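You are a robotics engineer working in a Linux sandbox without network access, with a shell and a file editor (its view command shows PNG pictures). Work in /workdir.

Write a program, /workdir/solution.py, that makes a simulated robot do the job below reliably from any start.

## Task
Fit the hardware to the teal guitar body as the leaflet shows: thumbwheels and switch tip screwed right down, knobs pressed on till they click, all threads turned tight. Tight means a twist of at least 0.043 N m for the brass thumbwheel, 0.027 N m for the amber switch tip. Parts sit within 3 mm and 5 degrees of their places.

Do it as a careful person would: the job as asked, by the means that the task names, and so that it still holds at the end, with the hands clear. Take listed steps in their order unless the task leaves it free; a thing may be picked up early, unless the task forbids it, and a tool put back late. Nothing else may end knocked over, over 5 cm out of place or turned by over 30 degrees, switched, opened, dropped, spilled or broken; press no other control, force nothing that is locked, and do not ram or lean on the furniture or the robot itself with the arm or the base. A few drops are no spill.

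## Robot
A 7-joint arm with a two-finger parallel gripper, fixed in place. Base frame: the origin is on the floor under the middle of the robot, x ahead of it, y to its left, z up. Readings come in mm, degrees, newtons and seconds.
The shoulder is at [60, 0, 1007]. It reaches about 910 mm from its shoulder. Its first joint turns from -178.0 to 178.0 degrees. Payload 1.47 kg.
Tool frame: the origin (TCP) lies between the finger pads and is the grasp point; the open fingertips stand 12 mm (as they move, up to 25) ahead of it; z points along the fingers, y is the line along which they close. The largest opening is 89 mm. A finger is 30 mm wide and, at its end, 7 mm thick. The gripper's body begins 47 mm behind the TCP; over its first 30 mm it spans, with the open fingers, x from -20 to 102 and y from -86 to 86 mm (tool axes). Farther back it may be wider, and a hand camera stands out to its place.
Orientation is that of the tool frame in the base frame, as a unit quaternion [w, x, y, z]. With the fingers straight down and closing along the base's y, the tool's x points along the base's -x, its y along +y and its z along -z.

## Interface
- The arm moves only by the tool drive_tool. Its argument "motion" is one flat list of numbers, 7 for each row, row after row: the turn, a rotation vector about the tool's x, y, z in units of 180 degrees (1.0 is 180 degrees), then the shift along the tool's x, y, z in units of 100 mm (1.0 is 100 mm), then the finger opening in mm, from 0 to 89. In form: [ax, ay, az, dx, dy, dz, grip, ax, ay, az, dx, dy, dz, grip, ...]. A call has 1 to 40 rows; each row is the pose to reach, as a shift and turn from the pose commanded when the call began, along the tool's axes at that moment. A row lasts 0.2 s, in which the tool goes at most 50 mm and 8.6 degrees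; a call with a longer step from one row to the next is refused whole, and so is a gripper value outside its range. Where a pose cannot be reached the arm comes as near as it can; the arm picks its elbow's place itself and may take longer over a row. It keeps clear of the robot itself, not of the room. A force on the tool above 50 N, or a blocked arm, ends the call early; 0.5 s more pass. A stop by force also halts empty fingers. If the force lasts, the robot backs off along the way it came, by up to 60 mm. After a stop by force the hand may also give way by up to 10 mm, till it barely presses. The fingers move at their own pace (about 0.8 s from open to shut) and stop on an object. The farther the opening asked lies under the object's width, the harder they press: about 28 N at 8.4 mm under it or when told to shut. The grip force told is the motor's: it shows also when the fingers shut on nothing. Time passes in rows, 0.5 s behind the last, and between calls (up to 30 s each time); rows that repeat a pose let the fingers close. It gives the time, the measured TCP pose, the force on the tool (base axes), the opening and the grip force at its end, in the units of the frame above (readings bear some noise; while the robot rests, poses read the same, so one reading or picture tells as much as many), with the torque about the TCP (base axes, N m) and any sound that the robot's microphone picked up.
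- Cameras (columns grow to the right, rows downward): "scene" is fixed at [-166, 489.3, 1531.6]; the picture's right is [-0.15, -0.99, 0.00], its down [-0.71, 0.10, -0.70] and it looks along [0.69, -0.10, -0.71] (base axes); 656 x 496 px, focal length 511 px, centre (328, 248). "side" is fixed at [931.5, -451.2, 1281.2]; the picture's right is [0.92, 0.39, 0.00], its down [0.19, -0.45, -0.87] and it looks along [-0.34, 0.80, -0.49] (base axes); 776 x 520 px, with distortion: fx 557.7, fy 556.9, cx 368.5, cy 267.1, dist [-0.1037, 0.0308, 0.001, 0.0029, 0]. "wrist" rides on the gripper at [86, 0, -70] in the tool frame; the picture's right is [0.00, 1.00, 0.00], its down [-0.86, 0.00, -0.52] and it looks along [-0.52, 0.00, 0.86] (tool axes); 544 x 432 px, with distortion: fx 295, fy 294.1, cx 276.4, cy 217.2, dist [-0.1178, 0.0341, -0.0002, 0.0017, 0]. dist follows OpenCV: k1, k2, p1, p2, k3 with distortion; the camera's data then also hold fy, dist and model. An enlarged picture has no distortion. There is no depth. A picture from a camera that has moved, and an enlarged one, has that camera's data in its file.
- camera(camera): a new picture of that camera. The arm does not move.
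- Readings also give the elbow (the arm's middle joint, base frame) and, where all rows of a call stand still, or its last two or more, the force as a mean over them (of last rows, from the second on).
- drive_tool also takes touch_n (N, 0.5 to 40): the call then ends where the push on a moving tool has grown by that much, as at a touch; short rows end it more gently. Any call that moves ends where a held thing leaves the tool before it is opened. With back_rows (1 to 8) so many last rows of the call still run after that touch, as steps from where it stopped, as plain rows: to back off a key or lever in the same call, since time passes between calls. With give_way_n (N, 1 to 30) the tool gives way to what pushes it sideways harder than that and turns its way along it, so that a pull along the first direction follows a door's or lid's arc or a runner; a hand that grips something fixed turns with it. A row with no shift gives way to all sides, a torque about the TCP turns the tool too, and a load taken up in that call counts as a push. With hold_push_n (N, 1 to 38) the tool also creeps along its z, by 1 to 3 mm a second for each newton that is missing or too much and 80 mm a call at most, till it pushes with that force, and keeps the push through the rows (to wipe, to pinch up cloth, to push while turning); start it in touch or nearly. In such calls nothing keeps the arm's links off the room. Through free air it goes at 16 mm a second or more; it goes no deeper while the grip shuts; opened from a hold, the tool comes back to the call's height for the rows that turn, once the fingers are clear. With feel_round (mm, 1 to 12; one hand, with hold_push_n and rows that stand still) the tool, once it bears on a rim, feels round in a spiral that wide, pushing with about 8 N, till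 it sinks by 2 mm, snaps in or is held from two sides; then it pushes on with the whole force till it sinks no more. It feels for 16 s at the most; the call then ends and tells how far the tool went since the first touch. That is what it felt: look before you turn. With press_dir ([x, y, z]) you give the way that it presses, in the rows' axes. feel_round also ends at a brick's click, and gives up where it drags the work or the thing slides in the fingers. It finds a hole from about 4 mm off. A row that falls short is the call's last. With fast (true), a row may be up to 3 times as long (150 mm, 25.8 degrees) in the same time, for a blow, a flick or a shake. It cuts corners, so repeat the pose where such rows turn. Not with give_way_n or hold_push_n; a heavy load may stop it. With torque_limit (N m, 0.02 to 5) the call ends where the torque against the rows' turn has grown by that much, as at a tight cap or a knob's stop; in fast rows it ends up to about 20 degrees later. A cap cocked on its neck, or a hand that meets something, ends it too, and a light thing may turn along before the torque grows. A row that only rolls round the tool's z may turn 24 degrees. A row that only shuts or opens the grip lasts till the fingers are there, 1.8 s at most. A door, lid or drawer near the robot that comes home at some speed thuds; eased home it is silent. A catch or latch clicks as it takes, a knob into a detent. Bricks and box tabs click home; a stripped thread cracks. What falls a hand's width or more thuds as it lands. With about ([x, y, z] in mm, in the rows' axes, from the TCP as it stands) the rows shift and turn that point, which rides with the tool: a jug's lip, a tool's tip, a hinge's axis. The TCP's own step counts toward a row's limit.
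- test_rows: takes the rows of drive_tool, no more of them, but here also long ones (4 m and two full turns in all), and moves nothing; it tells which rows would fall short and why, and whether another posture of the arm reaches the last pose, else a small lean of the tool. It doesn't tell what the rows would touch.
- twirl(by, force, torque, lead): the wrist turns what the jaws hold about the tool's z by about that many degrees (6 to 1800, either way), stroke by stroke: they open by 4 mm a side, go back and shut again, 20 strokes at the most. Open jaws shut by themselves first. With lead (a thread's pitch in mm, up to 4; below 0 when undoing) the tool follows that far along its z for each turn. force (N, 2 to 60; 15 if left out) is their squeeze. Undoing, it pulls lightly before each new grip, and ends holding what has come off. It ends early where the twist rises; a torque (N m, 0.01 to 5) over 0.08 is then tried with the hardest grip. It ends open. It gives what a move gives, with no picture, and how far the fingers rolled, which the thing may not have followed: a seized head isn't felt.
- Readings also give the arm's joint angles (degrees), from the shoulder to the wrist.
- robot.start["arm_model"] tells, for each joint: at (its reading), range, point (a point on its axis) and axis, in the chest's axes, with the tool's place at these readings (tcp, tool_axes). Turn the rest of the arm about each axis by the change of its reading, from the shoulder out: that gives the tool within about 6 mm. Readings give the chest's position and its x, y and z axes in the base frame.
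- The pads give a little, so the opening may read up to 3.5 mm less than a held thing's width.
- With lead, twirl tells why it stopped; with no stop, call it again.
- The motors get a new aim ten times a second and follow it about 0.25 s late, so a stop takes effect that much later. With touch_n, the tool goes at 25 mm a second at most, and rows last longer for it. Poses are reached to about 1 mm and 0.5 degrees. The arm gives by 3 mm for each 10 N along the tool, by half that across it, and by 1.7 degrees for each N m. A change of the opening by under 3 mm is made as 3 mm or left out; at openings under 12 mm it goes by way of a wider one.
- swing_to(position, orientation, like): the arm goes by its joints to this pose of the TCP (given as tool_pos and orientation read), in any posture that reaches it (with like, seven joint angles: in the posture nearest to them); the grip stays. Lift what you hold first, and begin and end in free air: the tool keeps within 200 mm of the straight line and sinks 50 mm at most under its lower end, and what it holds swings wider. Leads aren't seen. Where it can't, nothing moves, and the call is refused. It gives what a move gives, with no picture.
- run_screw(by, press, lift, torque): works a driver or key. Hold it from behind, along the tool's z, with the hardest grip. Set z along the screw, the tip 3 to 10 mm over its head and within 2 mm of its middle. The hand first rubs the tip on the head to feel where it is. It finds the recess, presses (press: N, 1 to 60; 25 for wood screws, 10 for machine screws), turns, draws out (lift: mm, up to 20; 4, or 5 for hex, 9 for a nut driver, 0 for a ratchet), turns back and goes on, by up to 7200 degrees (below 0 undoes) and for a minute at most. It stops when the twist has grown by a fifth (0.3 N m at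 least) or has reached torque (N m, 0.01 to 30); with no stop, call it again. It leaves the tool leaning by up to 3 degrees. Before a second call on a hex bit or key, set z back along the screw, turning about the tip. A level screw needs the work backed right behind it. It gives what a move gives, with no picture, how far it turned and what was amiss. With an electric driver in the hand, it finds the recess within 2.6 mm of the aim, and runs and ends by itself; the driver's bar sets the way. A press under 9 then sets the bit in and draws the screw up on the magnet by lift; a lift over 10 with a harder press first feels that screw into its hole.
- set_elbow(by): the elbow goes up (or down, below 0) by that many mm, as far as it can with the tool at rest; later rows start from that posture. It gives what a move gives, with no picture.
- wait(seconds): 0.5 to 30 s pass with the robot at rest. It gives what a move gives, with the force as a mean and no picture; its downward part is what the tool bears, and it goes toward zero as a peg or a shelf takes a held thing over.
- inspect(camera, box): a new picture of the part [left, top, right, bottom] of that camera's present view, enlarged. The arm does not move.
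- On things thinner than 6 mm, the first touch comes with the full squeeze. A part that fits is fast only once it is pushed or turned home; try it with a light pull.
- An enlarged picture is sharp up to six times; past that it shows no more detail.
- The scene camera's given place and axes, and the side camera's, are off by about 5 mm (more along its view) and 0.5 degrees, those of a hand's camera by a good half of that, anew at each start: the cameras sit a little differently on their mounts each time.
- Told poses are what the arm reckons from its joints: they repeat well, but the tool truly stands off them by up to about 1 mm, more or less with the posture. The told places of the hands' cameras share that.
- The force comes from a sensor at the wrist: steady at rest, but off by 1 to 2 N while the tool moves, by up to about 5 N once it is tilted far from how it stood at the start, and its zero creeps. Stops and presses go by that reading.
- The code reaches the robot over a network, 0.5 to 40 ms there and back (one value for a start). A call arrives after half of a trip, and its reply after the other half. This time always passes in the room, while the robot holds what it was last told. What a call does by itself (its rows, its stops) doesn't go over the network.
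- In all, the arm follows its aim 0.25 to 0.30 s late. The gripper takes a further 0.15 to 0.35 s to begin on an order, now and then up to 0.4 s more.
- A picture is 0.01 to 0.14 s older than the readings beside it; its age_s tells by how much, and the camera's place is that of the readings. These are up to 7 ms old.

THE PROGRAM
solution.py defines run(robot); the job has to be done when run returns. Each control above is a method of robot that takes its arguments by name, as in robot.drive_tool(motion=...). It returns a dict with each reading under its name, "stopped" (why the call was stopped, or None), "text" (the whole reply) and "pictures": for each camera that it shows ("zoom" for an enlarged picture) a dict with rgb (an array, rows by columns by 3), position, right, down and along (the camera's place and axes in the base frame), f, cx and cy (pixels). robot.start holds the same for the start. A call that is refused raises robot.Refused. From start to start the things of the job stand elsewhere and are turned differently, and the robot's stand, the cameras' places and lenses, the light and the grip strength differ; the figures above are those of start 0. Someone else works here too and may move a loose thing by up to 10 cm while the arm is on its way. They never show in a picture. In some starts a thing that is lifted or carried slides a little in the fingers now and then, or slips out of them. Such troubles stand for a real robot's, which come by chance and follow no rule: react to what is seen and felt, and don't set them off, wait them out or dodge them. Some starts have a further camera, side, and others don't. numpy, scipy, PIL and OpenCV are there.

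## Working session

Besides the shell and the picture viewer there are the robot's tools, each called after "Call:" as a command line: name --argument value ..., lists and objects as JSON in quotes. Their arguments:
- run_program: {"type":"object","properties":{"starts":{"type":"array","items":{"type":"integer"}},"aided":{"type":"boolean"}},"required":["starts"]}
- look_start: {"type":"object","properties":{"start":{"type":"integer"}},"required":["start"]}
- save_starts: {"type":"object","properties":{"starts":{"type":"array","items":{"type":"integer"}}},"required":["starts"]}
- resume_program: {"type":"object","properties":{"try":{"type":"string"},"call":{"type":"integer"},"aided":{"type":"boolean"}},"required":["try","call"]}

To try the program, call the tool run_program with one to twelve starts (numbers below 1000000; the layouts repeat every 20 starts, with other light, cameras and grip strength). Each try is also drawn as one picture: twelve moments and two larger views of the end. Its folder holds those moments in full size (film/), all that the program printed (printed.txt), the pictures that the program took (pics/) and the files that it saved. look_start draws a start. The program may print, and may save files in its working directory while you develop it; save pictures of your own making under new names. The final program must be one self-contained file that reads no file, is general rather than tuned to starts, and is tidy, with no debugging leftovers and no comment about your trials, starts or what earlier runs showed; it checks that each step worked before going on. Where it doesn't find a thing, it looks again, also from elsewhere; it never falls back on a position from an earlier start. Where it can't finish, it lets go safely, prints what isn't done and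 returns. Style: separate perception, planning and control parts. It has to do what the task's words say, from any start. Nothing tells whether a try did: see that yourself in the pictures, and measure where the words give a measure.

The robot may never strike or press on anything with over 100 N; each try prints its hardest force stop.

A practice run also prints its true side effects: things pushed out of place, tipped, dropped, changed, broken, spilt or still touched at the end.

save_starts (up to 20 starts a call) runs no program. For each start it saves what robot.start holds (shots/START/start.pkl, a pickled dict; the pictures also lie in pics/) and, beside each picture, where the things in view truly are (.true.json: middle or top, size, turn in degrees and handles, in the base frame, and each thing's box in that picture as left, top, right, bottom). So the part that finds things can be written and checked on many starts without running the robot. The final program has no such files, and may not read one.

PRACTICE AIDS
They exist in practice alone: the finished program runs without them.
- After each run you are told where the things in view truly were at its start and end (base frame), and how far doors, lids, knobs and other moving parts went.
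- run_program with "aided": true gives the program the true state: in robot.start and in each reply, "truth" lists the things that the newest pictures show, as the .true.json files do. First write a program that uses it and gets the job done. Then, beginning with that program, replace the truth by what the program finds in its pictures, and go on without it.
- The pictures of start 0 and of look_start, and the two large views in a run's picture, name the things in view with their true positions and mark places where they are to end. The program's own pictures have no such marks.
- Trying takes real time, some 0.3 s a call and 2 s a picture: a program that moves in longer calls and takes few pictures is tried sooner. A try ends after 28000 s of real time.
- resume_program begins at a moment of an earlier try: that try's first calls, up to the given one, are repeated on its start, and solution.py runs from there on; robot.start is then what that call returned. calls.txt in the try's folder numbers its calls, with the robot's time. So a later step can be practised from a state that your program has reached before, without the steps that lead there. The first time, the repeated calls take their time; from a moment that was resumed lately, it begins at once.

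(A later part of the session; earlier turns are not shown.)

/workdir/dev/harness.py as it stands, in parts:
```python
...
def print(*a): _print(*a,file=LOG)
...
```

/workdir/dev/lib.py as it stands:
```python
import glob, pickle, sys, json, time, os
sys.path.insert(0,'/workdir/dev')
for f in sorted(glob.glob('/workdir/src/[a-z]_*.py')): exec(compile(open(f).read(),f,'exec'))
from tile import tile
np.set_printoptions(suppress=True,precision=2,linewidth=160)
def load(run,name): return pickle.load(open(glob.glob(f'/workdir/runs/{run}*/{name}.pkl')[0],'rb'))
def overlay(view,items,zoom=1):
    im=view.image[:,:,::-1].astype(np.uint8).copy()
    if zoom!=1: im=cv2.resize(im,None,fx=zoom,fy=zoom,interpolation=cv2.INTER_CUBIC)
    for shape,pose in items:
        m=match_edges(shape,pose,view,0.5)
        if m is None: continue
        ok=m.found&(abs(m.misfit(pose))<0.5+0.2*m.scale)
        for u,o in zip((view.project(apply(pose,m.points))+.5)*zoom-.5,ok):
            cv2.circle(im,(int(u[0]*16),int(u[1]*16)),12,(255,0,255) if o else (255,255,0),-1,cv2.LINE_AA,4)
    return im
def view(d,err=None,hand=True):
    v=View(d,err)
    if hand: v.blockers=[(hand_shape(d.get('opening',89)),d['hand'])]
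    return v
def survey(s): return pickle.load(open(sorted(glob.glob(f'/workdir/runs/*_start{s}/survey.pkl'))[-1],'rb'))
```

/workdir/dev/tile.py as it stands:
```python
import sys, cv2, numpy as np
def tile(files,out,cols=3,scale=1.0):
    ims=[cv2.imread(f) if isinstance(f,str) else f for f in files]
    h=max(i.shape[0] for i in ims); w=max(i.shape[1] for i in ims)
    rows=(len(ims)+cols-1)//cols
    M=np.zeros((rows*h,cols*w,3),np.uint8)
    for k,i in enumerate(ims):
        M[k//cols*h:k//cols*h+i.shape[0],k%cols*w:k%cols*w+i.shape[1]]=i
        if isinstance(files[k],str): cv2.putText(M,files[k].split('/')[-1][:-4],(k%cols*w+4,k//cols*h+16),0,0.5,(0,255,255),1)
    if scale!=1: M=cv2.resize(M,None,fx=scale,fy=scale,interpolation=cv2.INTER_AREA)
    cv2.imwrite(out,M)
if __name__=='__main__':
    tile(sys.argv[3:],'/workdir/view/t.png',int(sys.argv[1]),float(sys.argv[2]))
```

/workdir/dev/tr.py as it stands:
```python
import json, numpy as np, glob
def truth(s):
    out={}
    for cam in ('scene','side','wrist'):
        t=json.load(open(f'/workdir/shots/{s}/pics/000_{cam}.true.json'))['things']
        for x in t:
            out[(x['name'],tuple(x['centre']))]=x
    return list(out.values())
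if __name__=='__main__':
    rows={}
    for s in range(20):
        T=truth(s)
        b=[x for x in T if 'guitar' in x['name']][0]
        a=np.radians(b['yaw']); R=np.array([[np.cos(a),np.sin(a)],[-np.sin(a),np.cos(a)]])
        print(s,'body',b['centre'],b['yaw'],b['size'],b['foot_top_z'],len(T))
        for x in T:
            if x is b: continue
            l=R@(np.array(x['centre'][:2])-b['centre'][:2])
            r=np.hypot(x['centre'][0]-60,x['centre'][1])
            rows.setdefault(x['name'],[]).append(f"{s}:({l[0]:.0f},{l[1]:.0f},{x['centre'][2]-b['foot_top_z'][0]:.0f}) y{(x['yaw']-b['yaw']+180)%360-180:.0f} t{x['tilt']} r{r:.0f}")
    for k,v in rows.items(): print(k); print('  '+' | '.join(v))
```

Call:
run_program --starts '[27,31,34,37,38,39]' --aided true

```text
start 27: the program ran to its end; ended at 20 s after 16 calls; force stops 0; side effects: none; picture: runs/016_start27/film.png
truly, at the start (base frame, mm): teal guitar body middle [463.0, 294.0, 773.0], turned -45.0 degrees; black bridge pickup middle [742.0, 167.0, 761.0], turned -98.0 degrees; cream pickup ring middle [622.0, 43.0, 752.0], turned -45.0 degrees; gold neck pickup middle [786.0, 81.0, 761.0], turned 139.0 degrees; cream pickup ring middle [676.0, -47.0, 752.0], turned -168.0 degrees; six-saddle bridge middle [259.0, 566.0, 755.0], turned 52.0 degrees; black tailpiece middle [287.0, 602.0, 754.0], turned 52.0 degrees; white control plate middle [170.0, 450.0, 757.0], turned -38.0 degrees; brass thumbwheel middle [200.0, 555.0, 757.0], turned -38.0 degrees; black dome knob middle [159.0, 527.0, 757.0], turned -38.0 degrees; brass thumbwheel middle [264.0, 506.0, 757.0], turned -38.0 degrees; black dome knob middle [203.0, 493.0, 757.0], turned -38.0 degrees;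 amber switch tip middle [246.0, 459.0, 757.0], turned -38.0 degrees; pickup board middle [693.0, 57.0, 744.0], turned -45.0 degrees
truly, at the end (base frame, mm): teal guitar body middle [463.0, 294.0, 773.0], turned -45.0 degrees; black bridge pickup middle [742.0, 167.0, 761.0], turned -98.0 degrees; cream pickup ring middle [622.0, 43.0, 752.0], turned -45.0 degrees; gold neck pickup middle [786.0, 81.0, 761.0], turned 139.0 degrees; cream pickup ring middle [676.0, -47.0, 752.0], turned -168.0 degrees; six-saddle bridge middle [259.0, 566.0, 755.0], turned 52.0 degrees; black tailpiece middle [287.0, 602.0, 754.0], turned 52.0 degrees; white control plate middle [170.0, 450.0, 757.0], turned -38.0 degrees; brass thumbwheel middle [200.0, 555.0, 757.0], turned -38.0 degrees; black dome knob middle [159.0, 527.0, 757.0], turned -38.0 degrees; brass thumbwheel middle [264.0, 506.0, 757.0], turned -38.0 degrees; black dome knob middle [203.0, 493.0, 757.0], turned -38.0 degrees; amber switch tip middle [246.0, 459.0, 757.0], turned -38.0 degrees; hardware board middle [225.0, 521.0, 750.0], turned -38.0 degrees

start 31: the program ran to its end; ended at 20 s after 16 calls; force stops 0; side effects: none; picture: runs/016_start31/film.png
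truly, at the start (base frame, mm): teal guitar body middle [464.0, 361.0, 773.0], turned -41.0 degrees; black bridge pickup middle [701.0, 172.0, 761.0], turned 10.0 degrees; cream pickup ring middle [619.0, 93.0, 752.0], turned 27.0 degrees; gold neck pickup middle [800.0, 129.0, 761.0], turned 20.0 degrees; cream pickup ring middle [743.0, 61.0, 752.0], turned -135.0 degrees; six-saddle bridge middle [267.0, 633.0, 755.0], turned 39.0 degrees; black tailpiece middle [303.0, 662.0, 754.0], turned 39.0 degrees; white control plate middle [153.0, 542.0, 757.0], turned -51.0 degrees; brass thumbwheel middle [208.0, 637.0, 757.0], turned -51.0 degrees; black dome knob middle [161.0, 619.0, 757.0], turned -51.0 degrees; brass thumbwheel middle [258.0, 575.0, 757.0], turned -51.0 degrees; black dome knob middle [195.0, 576.0, 757.0], turned -51.0 degrees; amber switch tip middle [230.0, 533.0, 757.0], turned -51.0 degrees; pickup board middle [693.0, 127.0, 744.0], turned -45.0 degrees
truly, at the end (base frame, mm): teal guitar body middle [464.0, 361.0, 773.0], turned -41.0 degrees; black bridge pickup middle [701.0, 172.0, 761.0], turned 10.0 degrees; cream pickup ring middle [619.0, 93.0, 752.0], turned 27.0 degrees; gold neck pickup middle [800.0, 129.0, 761.0], turned 20.0 degrees; cream pickup ring middle [743.0, 61.0, 752.0], turned -135.0 degrees; six-saddle bridge middle [267.0, 633.0, 755.0], turned 39.0 degrees; black tailpiece middle [303.0, 662.0, 754.0], turned 39.0 degrees; white control plate middle [153.0, 542.0, 757.0], turned -51.0 degrees; brass thumbwheel middle [208.0, 637.0, 757.0], turned -51.0 degrees; black dome knob middle [161.0, 619.0, 757.0], turned -51.0 degrees; brass thumbwheel middle [258.0, 575.0, 757.0], turned -51.0 degrees; black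 dome knob middle [195.0, 576.0, 757.0], turned -51.0 degrees; amber switch tip middle [230.0, 533.0, 757.0], turned -51.0 degrees; hardware board middle [223.0, 598.0, 750.0], turned -51.0 degrees

start 34: the program ran to its end; ended at 20 s after 16 calls; force stops 0; side effects: none; picture: runs/016_start34/film.png
truly, at the start (base frame, mm): teal guitar body middle [471.0, 252.0, 773.0], turned -44.0 degrees; black bridge pickup middle [746.0, 143.0, 758.0], turned 123.0 degrees; cream pickup ring middle [670.0, 43.0, 752.0], turned -60.0 degrees; gold neck pickup middle [827.0, 11.0, 761.0], turned 141.0 degrees; cream pickup ring middle [741.0, -60.0, 751.0], turned 49.0 degrees; six-saddle bridge middle [301.0, 528.0, 755.0], turned 45.0 degrees; black tailpiece middle [334.0, 560.0, 754.0], turned 45.0 degrees; white control plate middle [198.0, 424.0, 757.0], turned -45.0 degrees; brass thumbwheel middle [242.0, 525.0, 757.0], turned -45.0 degrees; black dome knob middle [197.0, 501.0, 757.0], turned -45.0 degrees; brass thumbwheel middle [298.0, 468.0, 757.0], turned -45.0 degrees; black dome knob middle [236.0, 462.0, 757.0], turned -45.0 degrees; amber switch tip middle [275.0, 424.0, 757.0], turned -45.0 degrees
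truly, at the end (base frame, mm): teal guitar body middle [471.0, 252.0, 773.0], turned -44.0 degrees; black bridge pickup middle [746.0, 143.0, 758.0], turned 123.0 degrees; cream pickup ring middle [670.0, 43.0, 752.0], turned -60.0 degrees; gold neck pickup middle [827.0, 11.0, 761.0], turned 141.0 degrees; cream pickup ring middle [741.0, -60.0, 751.0], turned 49.0 degrees; six-saddle bridge middle [301.0, 528.0, 755.0], turned 45.0 degrees; black tailpiece middle [334.0, 560.0, 754.0], turned 45.0 degrees; white control plate middle [198.0, 424.0, 757.0], turned -45.0 degrees; brass thumbwheel middle [242.0, 525.0, 757.0], turned -45.0 degrees; black dome knob middle [197.0, 501.0, 757.0], turned -45.0 degrees; brass thumbwheel middle [298.0, 468.0, 757.0], turned -45.0 degrees; black dome knob middle [236.0, 462.0, 757.0], turned -45.0 degrees; amber switch tip middle [275.0, 424.0, 757.0], turned -45.0 degrees; hardware board middle [262.0, 488.0, 750.0], turned -45.0 degrees

start 37: the program ran to its end; ended at 20 s after 16 calls; force stops 0; side effects: none; picture: runs/016_start37/film.png
truly, at the start (base frame, mm): teal guitar body middle [413.0, 243.0, 773.0], turned -46.0 degrees; black bridge pickup middle [646.0, 60.0, 761.0], turned -58.0 degrees; cream pickup ring middle [553.0, -16.0, 752.0], turned 148.0 degrees; gold neck pickup middle [723.0, 20.0, 761.0], turned 44.0 degrees; cream pickup ring middle [658.0, -46.0, 752.0], turned -45.0 degrees; six-saddle bridge middle [230.0, 528.0, 755.0], turned 45.0 degrees; black tailpiece middle [313.0, 499.0, 754.0], turned 144.0 degrees; white control plate middle [127.0, 424.0, 757.0], turned -45.0 degrees; brass thumbwheel middle [171.0, 525.0, 757.0], turned -45.0 degrees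; black dome knob middle [101.0, 534.0, 750.0], turned -131.0 degrees; brass thumbwheel middle [228.0, 468.0, 757.0], turned -45.0 degrees; black dome knob middle [165.0, 462.0, 757.0], turned -45.0 degrees; amber switch tip middle [204.0, 424.0, 757.0], turned -45.0 degrees; pickup board middle [672.0, 24.0, 744.0], turned -45.0 degrees
truly, at the end (base frame, mm): teal guitar body middle [413.0, 243.0, 773.0], turned -46.0 degrees; black bridge pickup middle [646.0, 60.0, 761.0], turned -58.0 degrees; cream pickup ring middle [553.0, -16.0, 752.0], turned 148.0 degrees; gold neck pickup middle [723.0, 20.0, 761.0], turned 44.0 degrees; cream pickup ring middle [658.0, -46.0, 752.0], turned -45.0 degrees; six-saddle bridge middle [230.0, 528.0, 755.0], turned 45.0 degrees; black tailpiece middle [313.0, 499.0, 754.0], turned 144.0 degrees; white control plate middle [127.0, 424.0, 757.0], turned -45.0 degrees; brass thumbwheel middle [171.0, 525.0, 757.0], turned -45.0 degrees; black dome knob middle [101.0, 534.0, 750.0], turned -131.0 degrees; brass thumbwheel middle [228.0, 468.0, 757.0], turned -45.0 degrees; black dome knob middle [165.0, 462.0, 757.0], turned -45.0 degrees; amber switch tip middle [204.0, 424.0, 757.0], turned -45.0 degrees; hardware board middle [191.0, 488.0, 750.0], turned -45.0 degrees

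start 38: the program ran to its end; ended at 19 s after 16 calls; force stops 0; side effects: none; picture: runs/016_start38/film.png
truly, at the start (base frame, mm): teal guitar body middle [428.0, 329.0, 773.0], turned -45.0 degrees; black bridge pickup middle [672.0, 163.0, 761.0], turned -45.0 degrees; cream pickup ring middle [529.0, 52.0, 750.0], turned -33.0 degrees; gold neck pickup middle [774.0, 134.0, 761.0], turned -149.0 degrees; cream pickup ring middle [705.0, 50.0, 752.0], turned 45.0 degrees; six-saddle bridge middle [255.0, 562.0, 755.0], turned -120.0 degrees; black tailpiece middle [184.0, 670.0, 754.0], turned -165.0 degrees; white control plate middle [120.0, 487.0, 757.0], turned -44.0 degrees; brass thumbwheel middle [163.0, 588.0, 757.0], turned -44.0 degrees; black dome knob middle [85.0, 588.0, 750.0], turned 44.0 degrees; brass thumbwheel middle [220.0, 532.0, 757.0], turned -44.0 degrees; black dome knob middle [158.0, 525.0, 757.0], turned -44.0 degrees; amber switch tip middle [197.0, 487.0, 757.0], turned -44.0 degrees; hardware board middle [183.0, 551.0, 750.0], turned -44.0 degrees
truly, at the end (base frame, mm): teal guitar body middle [428.0, 329.0, 773.0], turned -45.0 degrees; black bridge pickup middle [672.0, 163.0, 761.0], turned -45.0 degrees; cream pickup ring middle [529.0, 52.0, 750.0], turned -33.0 degrees; gold neck pickup middle [774.0, 134.0, 761.0], turned -149.0 degrees; cream pickup ring middle [705.0, 50.0, 752.0], turned 45.0 degrees; six-saddle bridge middle [255.0, 562.0, 755.0], turned -120.0 degrees; black tailpiece middle [184.0, 670.0, 754.0], turned -165.0 degrees; white control plate middle [120.0, 487.0, 757.0], turned -44.0 degrees; brass thumbwheel middle [163.0, 588.0, 757.0], turned -44.0 degrees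; black dome knob middle [85.0, 588.0, 750.0], turned 44.0 degrees; brass thumbwheel middle [220.0, 532.0, 757.0], turned -44.0 degrees; black dome knob middle [158.0, 525.0, 757.0], turned -44.0 degrees; amber switch tip middle [197.0, 487.0, 757.0], turned -44.0 degrees; hardware board middle [183.0, 551.0, 750.0], turned -44.0 degrees

start 39: the program ran to its end; ended at 20 s after 16 calls; force stops 0; side effects: none; picture: runs/016_start39/film.png
truly, at the start (base frame, mm): teal guitar body middle [375.0, 282.0, 773.0], turned -46.0 degrees; black bridge pickup middle [633.0, 130.0, 761.0], turned -42.0 degrees; cream pickup ring middle [552.0, 41.0, 752.0], turned -42.0 degrees; gold neck pickup middle [701.0, 98.0, 761.0], turned 102.0 degrees; cream pickup ring middle [612.0, -13.0, 752.0], turned -42.0 degrees; six-saddle bridge middle [184.0, 563.0, 755.0], turned 47.0 degrees; black tailpiece middle [215.0, 596.0, 754.0], turned 47.0 degrees; white control plate middle [83.0, 457.0, 757.0], turned -43.0 degrees; brass thumbwheel middle [124.0, 558.0, 757.0], turned -43.0 degrees; black dome knob middle [80.0, 534.0, 757.0], turned -43.0 degrees; brass thumbwheel middle [182.0, 503.0, 757.0], turned -43.0 degrees; black dome knob middle [120.0, 496.0, 757.0], turned -43.0 degrees; amber switch tip middle [183.0, 447.0, 754.0], turned 47.0 degrees; guitar hardware leaflet middle [656.0, 510.0, 873.0], turned -48.0 degrees; pickup board middle [622.0, 59.0, 744.0], turned -42.0 degrees
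truly, at the end (base frame, mm): teal guitar body middle [375.0, 282.0, 773.0], turned -46.0 degrees; black bridge pickup middle [633.0, 130.0, 761.0], turned -42.0 degrees; cream pickup ring middle [552.0, 41.0, 752.0], turned -42.0 degrees; gold neck pickup middle [701.0, 98.0, 761.0], turned 102.0 degrees; cream pickup ring middle [612.0, -13.0, 752.0], turned -42.0 degrees; six-saddle bridge middle [184.0, 563.0, 755.0], turned 47.0 degrees; black tailpiece middle [215.0, 596.0, 754.0], turned 47.0 degrees; white control plate middle [83.0, 457.0, 757.0], turned -43.0 degrees; brass thumbwheel middle [124.0, 558.0, 757.0], turned -43.0 degrees; black dome knob middle [80.0, 534.0, 757.0], turned -43.0 degrees; brass thumbwheel middle [182.0, 503.0, 757.0], turned -43.0 degrees; black dome knob middle [120.0, 496.0, 757.0], turned -43.0 degrees; amber switch tip middle [183.0, 447.0, 754.0], turned 47.0 degrees; hardware board middle [145.0, 522.0, 750.0], turned -43.0 degrees
```

View /workdir/start0/pics/000_scene.png

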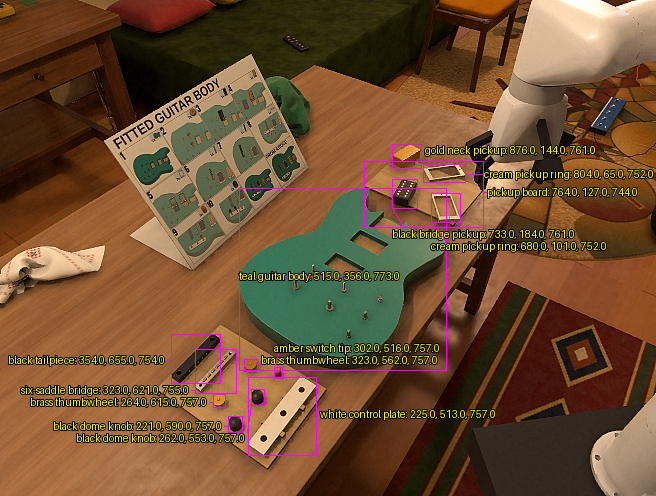

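```bash
cd /workdir && cat > dev/t8.py <<'E'
from lib import *
ims=[]
for s in map(int,sys.argv[1:]):
    d=survey(s)
    ims+=[v['rgb'][:,:,::-1].copy() for v in d['survey']]
    print(s,[v['rgb'].shape for v in d['survey']],[round(v['f']) for v in d['survey']])
tile(ims,'/workdir/view/t.png',4,0.75)
E
cd dev && python3 t8.py 34 37 38 22
```

```text
34 [(435, 544, 3), (435, 544, 3), (435, 544, 3), (435, 544, 3)] [391, 391, 391, 391]
37 [(435, 544, 3), (435, 544, 3), (435, 544, 3), (435, 544, 3)] [391, 391, 391, 391]
38 [(435, 544, 3), (435, 544, 3), (435, 544, 3), (435, 544, 3)] [391, 391, 391, 391]
22 [(435, 544, 3), (435, 544, 3), (435, 544, 3), (435, 544, 3)] [391, 391, 391, 391]
```

View /workdir/view/t.png

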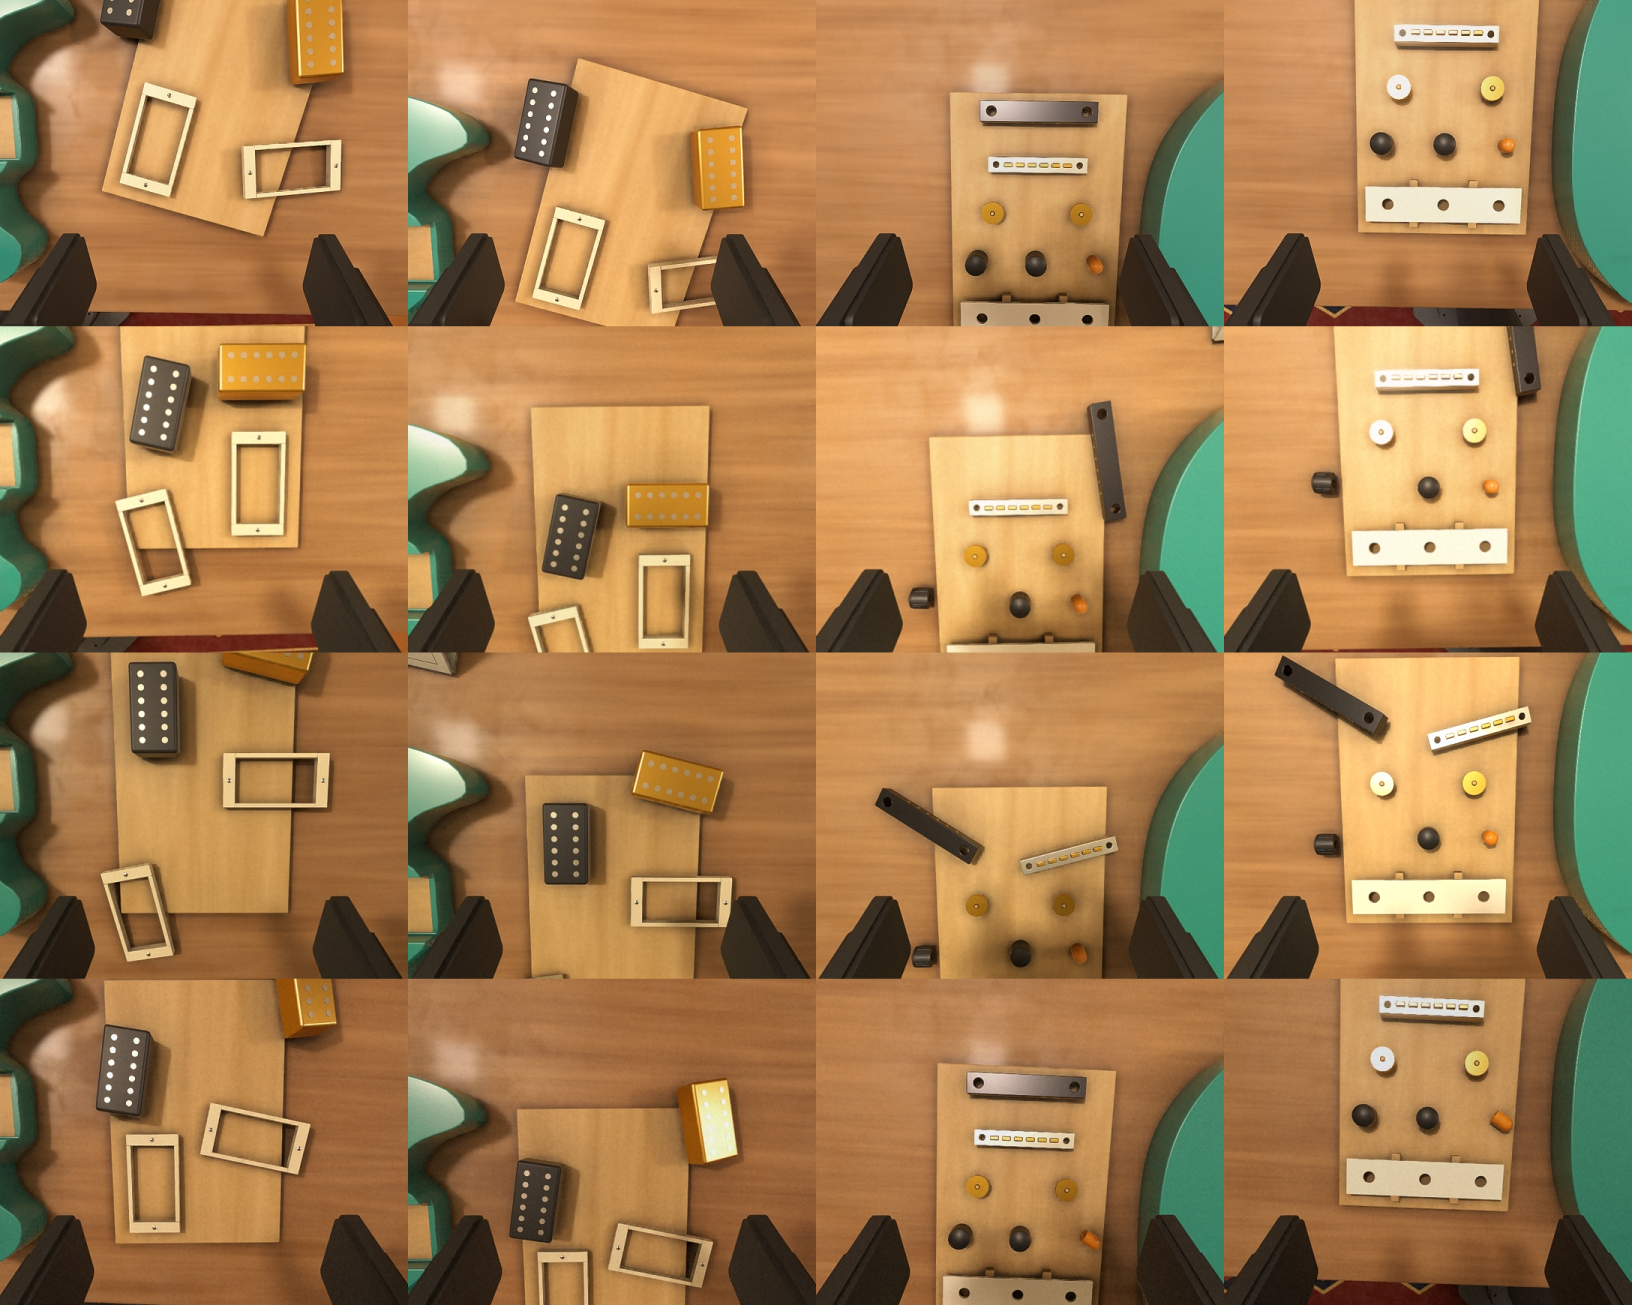

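```bash
cd /workdir && cat dev/e0.py dev/e3.py dev/e4.py; python3 dev/tr.py | tail -24 | cut -c1-1500
```

```text
class X:
    def __init__(s,robot):
        s.robot=Spy(robot); s.arm=Arm(s.robot); s.kin=Kinematics(robot.start); s.cam=Camera(s.arm); s.T=robot.start['truth']
        b=s.T[0]; s.G=shift(*b['centre'][:2],782)@turn(z=b['yaw'])@shift(x=-13.5); s.yaw=b['yaw']
    def true(s,name,k=0):
        t=[t for t in s.T if name in t['name']][k]; return shift(*t['centre'][:2],t['foot_top_z'][0])@turn(z=t['yaw'])
    def travel(s,T,z=850):
        a=s.arm; z=max(z,min(a.aim[2,3],T[2,3]))
        a.move(raised(a.aim,max(0,z-a.aim[2,3])),raised(T,max(0,z-T[2,3])),T,rest=2)
    def calibrate(s):
        a,cam=s.arm,s.cam; c=apply(s.G,(-60,-30,0)); views=[]
        T=cam.aimed(c,260,s.yaw+90,15); a.swing(raised(T,60),s.kin.solve(raised(T,60)))
        pts=apply(s.G,box_corners((-140,25),(-115,50),(0,20)))
        for dy,p,d in ((0,25,260),(0,-10,200),(80,0,200),(150,0,200),(-70,0,200),(-140,0,200)):
            T=cam.aimed(c,d,s.yaw+90+dy,p)
            if dy==-70: a.move(cam.aimed(c,d,s.yaw+130,0))
            a.move(T,rest=2); views.append(cam.look(pts))
        f=fit_shape(GUITAR,s.G,views,[5,5,5,.1,.1,2],search=8,mount_doubt=(3,3,3,.3,.3,.3))
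        cam.error=inverse(views[0].told)@views[0].pose; s.G=f.pose
        print('calib',pose_step(cam.error),pose_step(f.pose),f.score); show('cal',views[:3],[(GUITAR,s.G)]); show('cal',views[3:],[(GUITAR,s.G)])
        a.move(cam.aimed(c,200,s.yaw+90,0))
    def measure(s,shape,guess,T,doubt=(3,3,.5,.5,.5,3),pad=6):
        s.travel(T); pts=np.vstack([q.points for q in shape.solids]); pts=box_corners(*zip(pts.min(0)-pad,pts.max(0)+pad))
        v=s.cam.look(apply(guess,pts)); f=fit_shape(shape,guess,[v],doubt,search=3)
        print('measure',pose_step(f.pose),pose_step(inverse(guess)@f.pose),round(f.score,2),f.count); show('m',[v],[(shape,f.pose)]); return f.pose
    def inhand(s,shape,H,doubt=(1,1,1,2,2,2),pad=4):
        pts=np.vstack([q.points for q in shape.solids]); pts=box_corners(*zip(pts.min(0)-pad,pts.max(0)+pad))
        guess=s.arm.pose@H
        v=s.cam.look(apply(guess,pts)); f=fit_shape(shape,guess,[v],doubt,search=2)
        N=inverse(s.arm.pose)@f.pose
        print('inhand',N[:3,3],pose_step(inverse(guess)@f.pose),round(f.score,2),f.count); show('h',[v],[(shape,f.pose)]); return N
    def reguitar(s,pts,blockers):
        v=s.cam.look(apply(s.G,pts),blockers); f=fit_shape(GUITAR,s.G,[v],[1,1,.2,.02,.02,.1],search=1.5,reaches=(.8,.5,.4))
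        print('guitar',pose_step(inverse(s.G)@f.pose),round(f.score,2),f.count); show('g',[v],[(GUITAR,f.pose)]); return f.pose

def bounds(shape,pad):
    pts=np.vstack([q.points for q in shape.solids]); return box_corners(*zip(pts.min(0)-pad,pts.max(0)+pad))
def fit_part(x,shape,name,k,goal,width,tipz,entry,yaw_goal,press=8,squeeze=6,release=True):
    """tipz: fingertip height above the part's bottom; entry: height (guitar frame) where the part's bottom meets the first feature"""
    a=x.arm; P=x.true(name,k)
    if shape is PLATE: P=P@turn(z=90)
    round_=shape in (WHEEL,KNOB,TIP)
    if round_: P=shift(*P[:3,3])@turn(z=yaw_goal-90)
    yaw=heading(P[:3,1]); b=x.kin.bearing(P[:3,3])
    if abs(wrap(yaw-b))>90: P=P@turn(z=180); yaw=heading(P[:3,1])
    h=np.vstack([q.points for q in shape.solids])[:,2].max()
    a.grip=width+12; tip=fingertip_reach(width)
    P=x.measure(shape,P,tool_pose(P[:3,3]+(0,0,tip+h+18),yaw),doubt=(3,3,.5,.5,.5,3))
    if not round_: yaw=heading(P[:3,1])
    T=tool_pose(P[:3,3]+(0,0,tip+tipz),yaw)
    a.move(raised(T,h-tipz+3),rest=1); a.move(T,touch_n=4,rest=1); a.settle(T,tries=2)
    H=inverse(a.pose)@P; print(name,'H',H[:3,3])
    a.set_grip(width-squeeze); a.wait()
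    a.move(raised(a.aim,12),stride=4)
    top=goal.copy(); top[2,3]=entry
    if abs(wrap(heading((x.G@top)[:3,1])-yaw_goal))>90: top=top@turn(z=180)
    def target(G):
        T=G@top@inverse(H)
        if round_: T=tool_pose((0,0,0),yaw_goal); T=shift(*((G@top)[:3,3]-apply(T,H[:3,3])))@T
        return T
    x.travel(raised(target(x.G),12),z=875)
    H=x.inhand(shape,H)
    G=x.reguitar(apply(goal,bounds(shape,12)),[(shape,a.pose@H)])
    T=target(G); print('T',T[:3,3])
    a.move(raised(T,2),rest=1); a.settle(raised(T,2),tries=3); a.wait()
    a.move(raised(a.aim,-(entry-goal[2,3])-8),stride=2,touch_n=press); a.wait()
    print(name,'bottom at',(inverse(G)@a.pose@H)[:3,3])
    peek(x.robot,'on',(G@goal)[:3,3],60)
    if release:
        a.set_grip(width+10); a.move(raised(a.aim,40),rest=1)
        v=x.cam.look(apply(G@goal,bounds(shape,8))); f=fit_shape(shape,G@goal,[v],(1,1,3,1,1,1),search=3); show('end',[v],[(shape,f.pose)])
        print(name,'ends at',pose_step(inverse(G)@f.pose),f.score)
    return H
def save_state(x): pickle.dump((x.G,x.cam.error,x.T,x.yaw),open('state.pkl','wb'))
def run(robot):
    x=X(robot); a=x.arm; x.calibrate(); x.G[2,3]=782; save_state(x)
    # finger pictures over the plain top
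    x.travel(tool_pose(apply(x.G,(-110,85,75)),x.yaw+90),z=860); pics=[]
    for g in (89,60,40,20):
        a.set_grip(g); a.wait()
        for s in (-1,1):
            v=x.cam.look(apply(a.pose,box_corners((-18,18),(s*(g/2-3),s*(g/2+14)),(-15,28)))); pics.append((v,a.pose,a.opening))
    pickle.dump([(v.image.astype(np.uint8),v.focal,v.centre,v.told,p,o) for v,p,o in pics],open('fingers.pkl','wb'))
    Y=x.yaw+90
    fit_part(x,PICKUP,'black bridge pickup',0,shift(0,0,-18),38,19,0,Y)
    fit_part(x,RING,'ring',0,shift(0,0,0),47,1.5,12,Y)
    fit_part(x,TAILPIECE,'tailpiece',0,shift(-102,0,3),18,3,21,Y)
    fit_part(x,PLATE,'plate',0,shift(-80,-105,0)@turn(z=90),32,-1,18,Y-90)
    fit_part(x,KNOB,'knob',1,shift(-80,-105,3),19.6,6,17,Y,press=3,release=False)

def load_state(robot,path):
    x=X.__new__(X); x.robot=Spy(robot); x.arm=Arm(x.robot); x.kin=Kinematics(robot.start)
    if 'wrist' not in robot.start['pictures']: robot.start['pictures'].update(robot.camera(camera='wrist')['pictures'])
    robot.start['pictures'].update(robot.camera(camera='scene')['pictures'])
    x.cam=Camera(x.arm); x.G,x.cam.error,x.T,x.yaw=pickle.load(open(path,'rb')); return x
def run(robot):
    x=load_state(robot,'/workdir/runs/008_start4/state.pkl'); a=x.arm; a.grip=13.6; Y=x.yaw+90
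    z0=a.pose[2,3]
    for k in range(24):
        a.move(raised(a.aim,-1),rest=2); print('depth',round(a.pose[2,3]-z0,1),a.force)
        if a.force[2]>38: break
    peek(x.robot,'on',apply(x.G,(-80,-105,5)),40)
    a.move(raised(a.pose,0.5)); a.set_grip(30); a.move(raised(a.aim,40))
    peek(x.robot,'on',apply(x.G,(-80,-105,5)),40)
    H=fit_part(x,TIP,'tip',0,shift(-30,-105,8),12,5,18,Y,press=3,release=False)
    z0=a.pose[2,3]
    for k in range(8):
        if k==0:
            a.set_grip(20); a.follow([a.aim@turn(z=-20*j) for j in range(1,7)]); a.set_grip(6)
        for j in range(2):
            a.follow([a.aim@turn(z=15*i) for i in range(1,9)],hold_push_n=3,torque_limit=0.05)
            if a.reply['stopped']: break
        st=a.reply['stopped']
        a.wait(); print('depth',a.pose[2,3]-z0)
        if st: break
        a.set_grip(20)
        a.follow([a.aim@turn(z=-20*j) for j in range(1,13)]); a.set_grip(6)
    peek(x.robot,'on',apply(x.G,(-30,-105,5)),40)
    for k in range(25):
        if a.joints[6]>165: a.set_grip(20); a.follow([a.aim@turn(z=-20*j) for j in range(1,13)]); a.set_grip(6)
        a.follow([a.aim@turn(z=4)]*3)
    a.set_grip(24); a.move(raised(a.aim,40))
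black bridge pickup
  0:(275,37,21) y104 t0 r698 | 1:(269,72,21) y18 t0 r532 | 2:(265,25,21) y-9 t0 r548 | 3:(273,106,21) y-41 t0 r651 | 4:(289,59,21) y-2 t0 r594 | 5:(322,97,21) y-94 t0 r702 | 6:(269,53,21) y-91 t0 r711 | 7:(287,107,21) y-53 t0 r702 | 8:(272,87,21) y89 t0 r652 | 9:(274,78,21) y131 t0 r601 | 10:(242,113,18) y0 t21 r617 | 11:(303,13,21) y51 t0 r664 | 12:(287,75,21) y-174 t0 r497 | 13:(267,97,21) y8 t0 r524 | 14:(274,113,18) y167 t18 r701 | 15:(345,74,21) y78 t0 r687 | 16:(283,81,21) y140 t0 r527 | 17:(293,40,21) y-12 t0 r589 | 18:(290,55,21) y0 t0 r633 | 19:(289,80,21) y4 t0 r588
cream pickup ring
  0:(298,-58,12) y131 t0 r628 | 0:(410,6,12) y-131 t0 r747 | 1:(293,-102,12) y7 t0 r417 | 1:(384,-122,12) y-82 t0 r479 | 2:(285,-73,12) y0 t0 r469 | 2:(378,-33,12) y77 t0 r553 | 3:(269,-88,12) y150 t0 r496 | 3:(398,-121,11) y-161 t7 r574 | 4:(285,-61,12) y-2 t0 r514 | 4:(404,-124,10) y41 t7 r587 | 5:(265,-105,12) y18 t0 r517 | 5:(387,-1,12) y23 t0 r678 | 6:(283,-52,12) y-3 t0 r637 | 6:(363,-56,12) y-3 t0 r690 | 7:(290,-65,12) y0 t0 r564 | 7:(392,-91,12) y-123 t0 r618 | 8:(282,-49,12) y-3 t0 r558 | 8:(371,-72,12) y163 t0 r613 | 9:(288,-71,12) y-2 t0 r488 | 9:(393,-78,12) y-97 t0 r556 | 10:(269,-85,11) y-178 t10 r464 | 10:(395,-3,12) y52 t0 r609 | 11:(293,-101,12) y68 t0 r567 | 11:(407,-43,12) y-94 t10 r686 | 12:(308,-36,12) y-2 t0 r414 | 12:(399,-51,12) y32 t0 r464 | 13:(305,-39,12) y1 t0 r438 | 13:(408,-68,12) y85 t0 r498 | 14:(288,-12,12) y-16 t0 r612 | 14:(412,-38,11) y93 t8 r684 | 15:(295,-32,12) y114 t0 r571 | 15:(412,-50,12) y-95 t0 r618 | 16:(303,-51,12) y-1 t0 r417 | 16:(389,-4,12) y88 t0 r504 | 17:(284,-79,12) y-166 t0 r493 | 17:(378,-25,12) y1 t0 r600 | 18:(267,-124,10) y12 t8 r472 | 18:(393,-1,12) y90 t0 r647 | 19:(296,-40,12) y4 t0 r494 | 19:(377,-34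,12) y4 t0 r552
gold neck pickup
  0:(403,112,21) y-99 t0 r829 | 1:(346,90,21) y-27 t0 r593 | 2:(418,94,18) y10 t20 r680 | 3:(397,105,21) y28 t0 r725 | 4:(368,102,21) y151 t0 r681 | 5:(402,103,21) y13 t0 r760 | 6:(368,64,21) y-3 t0 r781 | 7:(379,78,21) y-176 t0 r731 | 8:(395,48,21) y-45 t0 r707 | 9:(401,6,21) y-39 t0 r620 | 10:(416,107,20) y148 t14 r706 | 11:(406,45,21) y61 t0 r751 | 12:(402,110,21) y37 t0 r587 | 13:(347,66,21) y-66 t0 r545 | 14:(423,74,21) y-175 t0 r767 | 15:(407,44,21) y-13 t0 r692 | 16:(384,96,21) y-127 t0 r585 | 17:(376,68,21) y90 t0 r663 | 18:(383,107,21) y-104 t0 r726 | 19:(359,107,21) y148 t0 r648
six-saddle bridge
  0:(-324,46,15) y94 t0 r674 | 1:(-320,59,15) y83 t0 r523 | 2:(-323,86,15) y87 t0 r676 | 3:(-334,35,15) y88 t0 r542 | 4:(-340,69,15) y91 t0 r472 | 5:(-335,38,15) y95 t0 r524 | 6:(-333,55,15) y95 t0 r616 | 7:(-337,48,15) y97 t0 r600 | 8:(-337,50,15) y89 t0 r521 | 9:(-330,51,15) y90 t0 r579 | 10:(-407,62,15) y-94 t0 r630 | 11:(-327,76,15) y80 t0 r666 | 12:(-328,22,15) y95 t0 r547 | 13:(-324,69,15) y89 t0 r533 | 14:(-314,80,15) y89 t0 r580 | 15:(-317,53,15) y90 t0 r690 | 16:(-325,83,15) y93 t0 r640 | 17:(-332,66,15) y91 t0 r555 | 18:(-287,42,15) y-75 t0 r595 | 19:(-335,58,15) y93 t0 r576
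black tailpiece
  0:(-327,92,14) y94 t0 r718 | 1:(-315,105,14) y83 t0 r558 | 2:(-321,131,14) y87 t0 r713 | 3:(-358,88,14) y115 t0 r600 | 4:(-341,115,14) y91 t0 r514 | 5:(-339,83,14) y95 t0 r567 | 6:(-246,70,12) y176 t21 r609 | 7:(-342,93,14) y97 t0 r643 | 8:(-337,96,14) y89 t0 r563 | 9:(-256,75,14) y0 t0 r566 | 10:(-330,98,14) y90 t0 r618 | 11:(-319,122,14) y80 t0 r705 | 12:(-331,68,14) y95 t0 r582 | 13:(-323,115,14) y89 t0 r570 | 14:(-313,126,14) y89 t0 r623 | 15:(-317,100,14) y90 t0 r731 | 16:(-327,128,14) y93 t0 r677 | 17:(-254,106,14) y-170 t0 r559 | 18:(-414,69,14) y-120 t9 r681 | 19:(-337,103,14) y93 t0 r616
white control plate
  0:(-314,-100,17) y4 t0 r539 | 1:(-338,-85,17) y-7 t0 r425 | 2:(-332,-61,17) y-3 t0 r566 | 3:(-338,-110,17) y-2 t0 r422 | 4:(-338,-77,17) y1 t0 r345 | 5:(-322,-107,17) y5 t0 r388 | 6:(-319,-90,17) y5 t0 r475 | 7:(-317,-97,17) y7 t0 r463 | 8:(-339,-95,17) y-1 t0 r393 | 9:(-330,-95,17) y0 t0 r461 | 10:(-330,-94,17) y0 t0 r461 | 11:(-353,-67,17) y-10 t0 r550 | 12:(-314,-124,17) y5 t0 r444 | 13:(-327,-77,17) y-1 t0 r429 | 14:(-316,-66,17) y-1 t0 r446 | 15:(-317,-93,17) y0 t0 r570 | 16:(-317,-63,17) y3 t0 r531 | 17:(-329,-80,17) y1 t0 r429 | 18:(-330,-106,17) y1 t0 r491 | 19:(-329,-88,17) y3 t0 r458
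brass thumbwheel
  0:(-361,-1,17) y4 t0 r648 | 0:(-282,5,17) y4 t0 r620 | 1:(-365,21,17) y-7 t0 r520 | 1:(-286,11,17) y-7 t0 r464 | 2:(-366,43,17) y-3 t0 r667 | 2:(-286,40,17) y-3 t0 r618 | 3:(-375,-7,17) y-2 t0 r527 | 3:(-294,-10,17) y-2 t0 r484 | 4:(-379,24,17) y1 t0 r452 | 4:(-299,25,17) y1 t0 r416 | 5:(-371,-9,17) y5 t0 r497 | 5:(-292,-2,17) y5 t0 r470 | 6:(-368,7,17) y5 t0 r583 | 6:(-288,15,17) y5 t0 r564 | 7:(-371,-1,17) y7 t0 r572 | 7:(-291,9,17) y7 t0 r546 | 8:(-378,7,17) y-1 t0 r500 | 8:(-298,6,17) y-1 t0 r465 | 9:(-369,7,17) y0 t0 r565 | 9:(-289,6,17) y0 t0 r520 | 10:(-370,8,17) y0 t0 r565 | 10:(-290,7,17) y0 t0 r520 | 11:(-374,40,17) y-10 t0 r654 | 11:(-296,26,17) y-10 t0 r608 | 12:(-363,-25,17) y5 t0 r542 | 12:(-283,-18,17) y5 t0 r487 | 13:(-366,26,17) y-1 t0 r527 | 13:(-285,24,17) y-1 t0 r474 | 14:(-354,37,17) y-1 t0 r556 | 14:(-274,35,17) y-1 t0 r525 | 15:(-357,9,17) y0 t0 r675 | 15:(-277,10,17) y0 t0 r633 | 16:(-362,36,17) y3 t0 r632 | 16:(-282,40,17) y3 t0 r580 | 17:(-371,22,17) y1 t0 r537 | 17:(-290,23,17) y1 t0 r497 | 18:(-371,-4,17) y1 t0 r597 | 18:(-291,-4,17) y1 t0 r556 | 19:(-373,11,17) y3 t0 r562 | 19:(-293,15,17) y3 t0 r518
black dome knob
  0:(-373,-49,17) y4 t0 r612 | 0:(-317,-45,17) y4 t0 r589 | 1:(-368,-25,17) y-30 t0 r488 | 1:(-331,-32,17) y-7 t0 r458 | 2:(-383,-3,17) y-3 t0 r643 | 2:(-328,-6,17) y-3 t0 r605 | 3:(-392,-55,17) y-2 t0 r499 | 3:(-317,-62,17) y116 t0 r450 | 4:(-393,-24,17) y1 t0 r420 | 4:(-339,-23,17) y1 t0 r391 | 5:(-383,-59,17) y5 t0 r461 | 5:(-327,-53,17) y5 t0 r438 | 6:(-378,-41,17) y5 t0 r543 | 6:(-324,-36,17) y5 t0 r527 | 7:(-380,-50,17) y7 t0 r536 | 7:(-325,-43,17) y7 t0 r513 | 8:(-412,-44,17) y-7 t0 r476 | 8:(-339,-42,17) y-1 t0 r439 | 9:(-385,-41,17) y0 t0 r538 | 9:(-330,-41,17) y0 t0 r503 | 10:(-385,-40,17) y0 t0 r538 |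 10:(-330,-40,17) y0 t0 r503 | 11:(-398,-4,17) y-10 t0 r627 | 11:(-344,-14,17) y-10 t0 r592 | 12:(-374,-75,17) y5 t0 r521 | 12:(-319,-70,17) y5 t0 r479 | 13:(-380,-35,17) y168 t0 r497 | 13:(-326,-23,17) y-1 t0 r465 | 14:(-370,-11,17) y-1 t0 r519 | 14:(-315,-12,17) y-1 t0 r494 | 15:(-373,-39,17) y0 t0 r646 | 15:(-317,-39,17) y0 t0 r613 | 16:(-389,-11,17) y70 t0 r620 | 16:(-302,-11,17) y16 t0 r556 | 17:(-426,-22,10) y-85 t87 r536 | 17:(-330,-26,17) y1 t0 r474 | 18:(-426,-59,10) y89 t87 r589 | 18:(-330,-53,17) y1 t0 r534 | 19:(-386,-37,17) y3 t0 r534 | 19:(-331,-35,17) y3 t0 r500
amber switch tip
  0:(-263,-42,17) y4 t0 r570 | 1:(-258,-30,14) y3 t90 r414 | 2:(-262,-10,14) y136 t90 r563 | 3:(-281,-58,17) y-2 t0 r435 | 4:(-284,-22,17) y1 t0 r366 | 5:(-264,-55,14) y-79 t90 r411 | 6:(-250,-18,14) y-81 t90 r524 | 7:(-270,-37,17) y7 t0 r495 | 8:(-264,-40,14) y81 t90 r410 | 9:(-274,-41,17) y0 t0 r472 | 10:(-275,-40,17) y0 t0 r472 | 11:(-289,-24,17) y-10 t0 r559 | 12:(-264,-65,17) y5 t0 r441 | 13:(-254,-7,14) y-112 t90 r430 | 14:(-260,-12,17) y-1 t0 r475 | 15:(-262,-39,17) y0 t0 r583 | 16:(-265,-6,17) y3 t0 r534 | 17:(-275,-25,17) y1 t0 r448 | 18:(-275,-52,17) y1 t0 r506 | 19:(-252,-23,14) y93 t90 r464
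pickup board
  0:(338,20,4) y1 t0 r715 | 3:(330,-5,4) y0 t0 r598 | 4:(327,-2,4) y-2 t0 r583 | 5:(330,-5,4) y0 t0 r633 | 6:(325,6,4) y-3 t0 r709 | 9:(331,-13,4) y-2 t0 r559 | 11:(326,-26,4) y-4 t0 r646 | 16:(344,8,4) y-1 t0 r489
guitar hardware leaflet
  4:(48,372,133) y4 t0 r751 | 16:(39,322,133) y10 t0 r732
hardware board
  7:(-329,-8,10) y7 t0 r547 | 8:(-338,-6,10) y-1 t0 r471 | 10:(-330,-4,10) y0 t0 r532 | 12:(-323,-34,10) y5 t0 r505 | 13:(-325,13,10) y-1 t0 r491 | 14:(-314,25,10) y-1 t0 r528 | 15:(-317,-3,10) y0 t0 r642 | 17:(-330,10,10) y1 t0 r505 | 18:(-330,-16,10) y1 t0 r565 | 19:(-332,1,10) y3 t0 r529
```

```bash
cd /workdir && cat dev/e1.py dev/e2.py dev/e5.py; ls runs; grep -l twirl -r runs/*/calls.txt; tail -42 runs/009*/log.txt | cut -c1-170; cat runs/009*/printed.txt | tail -5
```

```text
def run(robot):
    x=X(robot); a=x.arm; x.calibrate()
    W=x.true('thumbwheel',1); yaw=x.yaw+90
    a.set_grip(32)
    tip=fingertip_reach(20)
    W=x.measure(WHEEL,W,tool_pose(W[:3,3]+(0,0,tip+30),yaw))
    T=tool_pose(W[:3,3]+(0,0,tip-1.5),yaw)
    a.move(raised(T,8),rest=1); a.move(T,touch_n=4,rest=1); a.settle(T)
    H=inverse(a.pose)@W; print('H',H[:3,3])
    a.set_grip(14); a.wait(); peek(x.robot,'grip',W[:3,3])
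    a.move(raised(a.aim,12),stride=4); 
    goal=x.G@shift(*BRIDGE_POSTS[1],24)
    x.travel(tool_pose(goal[:3,3]+(0,0,tip+10),yaw),z=860)
    H=x.inhand(WHEEL,H)
    G=x.reguitar(box_corners((-67,-37),(-52,-22),(0,30)),[(WHEEL,a.pose@H)])
    goal=G@shift(*BRIDGE_POSTS[1],24)
    T=tool_pose((0,0,0),yaw); T=shift(*(goal[:3,3]-apply(T,H[:3,3])))@T
    print('T',T[:3,3])
    a.move(raised(T,2),rest=1); a.settle(raised(T,2)); a.wait()
    a.move(raised(a.aim,-8),stride=1,touch_n=4); a.wait(); print('depth',a.pose[:3,3]-T[:3,3])
    peek(x.robot,'on',goal[:3,3])
    for k in range(3):
        a.read(x.robot.twirl(by=360,force=15,lead=0.7)); print('depth',a.pose[:3,3]-T[:3,3])
        peek(x.robot,'on',goal[:3,3])

def run(robot):
    print(os.path.exists('/workdir/src/a_geometry.py'), os.getcwd(), list(robot.start.keys()))
    r=Spy(robot); a=Arm(r); a.grip=14
    a.move(raised(a.aim,-16),stride=1,touch_n=3); a.wait()
    z0=a.pose[2,3]; print('contact',z0)
    for k in range(7):
        # one stroke of 240 degrees in 60-degree pieces
        if k==0:
            a.set_grip(28); a.follow([a.aim@turn(z=-20*j) for j in range(1,7)]); a.set_grip(14)
        for j in range(4):
            a.follow([a.aim@turn(z=15*i) for i in range(1,5)],hold_push_n=3,torque_limit=0.08)
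            if a.reply['stopped']: break
        st=a.reply['stopped']
        a.wait(); print('depth',a.pose[2,3]-z0)
        a.set_grip(28)
        if st: break
        a.follow([a.aim@turn(z=-20*j) for j in range(1,13)]); a.set_grip(14)
    a.move(raised(a.aim,40))

def run(robot):
    x=load_state(robot,'/workdir/runs/008_start4/state.pkl'); a=x.arm; Y=x.yaw+90
    a.set_grip(0); T=tool_pose((312.3,-32.6,805.5+25+2),Y)
    a.move(raised(T,4),rest=1); a.move(raised(T,-6),stride=1,touch_n=2); a.wait(); z0=a.pose[2,3]
    for k in range(18):
        a.move(raised(a.aim,-1),rest=2)
        if a.force[2]>40: break
    a.move(raised(a.pose,3),rest=1);a.move(raised(a.aim,-8),stride=1,touch_n=2); a.wait(); print('sank',z0-a.pose[2,3])
    peek(x.robot,'on',apply(x.G,(-80,-105,5)),40)
    a.move(raised(a.aim,30))
002_start0
003_start0
004_start4
005_start4
006_start4
007_start4
008_start4
009_start4
010_start4
011_start4
012_start4
013_start20
013_start22
014_start20
014_start22
015_start20
015_start21
015_start22
015_start23
015_start24
015_start25
015_start26
015_start28
015_start29
015_start30
016_start27
016_start31
016_start34
016_start37
016_start38
016_start39
runs/006_start4/calls.txt
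   [102] drive 3r g6.0 t307.6 p[313.9,-82.9,816.0] F[-0.1,-0.3,0.0] T[0.05,-0.01,0.12] w12.2/27.8 q[-26,-24,10,169,7,36,66]  
   [103] drive 3r g6.0 t308.7 p[313.9,-82.8,816.0] F[0.2,0.0,0.2] T[0.05,0.02,0.08] w12.2/28.0 q[-27,-25,11,169,7,36,70]  
   [104] drive 3r g6.0 t309.9 p[313.9,-82.9,816.0] F[-0.2,-0.3,0.0] T[0.01,-0.04,0.07] w11.9/28.2 q[-28,-24,12,168,8,36,74]  
   [105] drive 3r g24.0 t311.4 p[314.0,-82.9,816.0] F[-0.1,-0.3,0.1] T[0.03,-0.03,0.0] w24.5/0.0 q[-28,-24,12,168,8,36,74]  
   [106] drive 1r g24.0 t312.2 p[313.8,-82.5,855.9] F[-0.1,-0.5,0.0] T[0.05,-0.04,-0.01] w24.5/0.1 q[-27,-33,11,166,8,46,74]  tail: cannot open 'runs/009*/log.txt' for reading: No such file or directory
```

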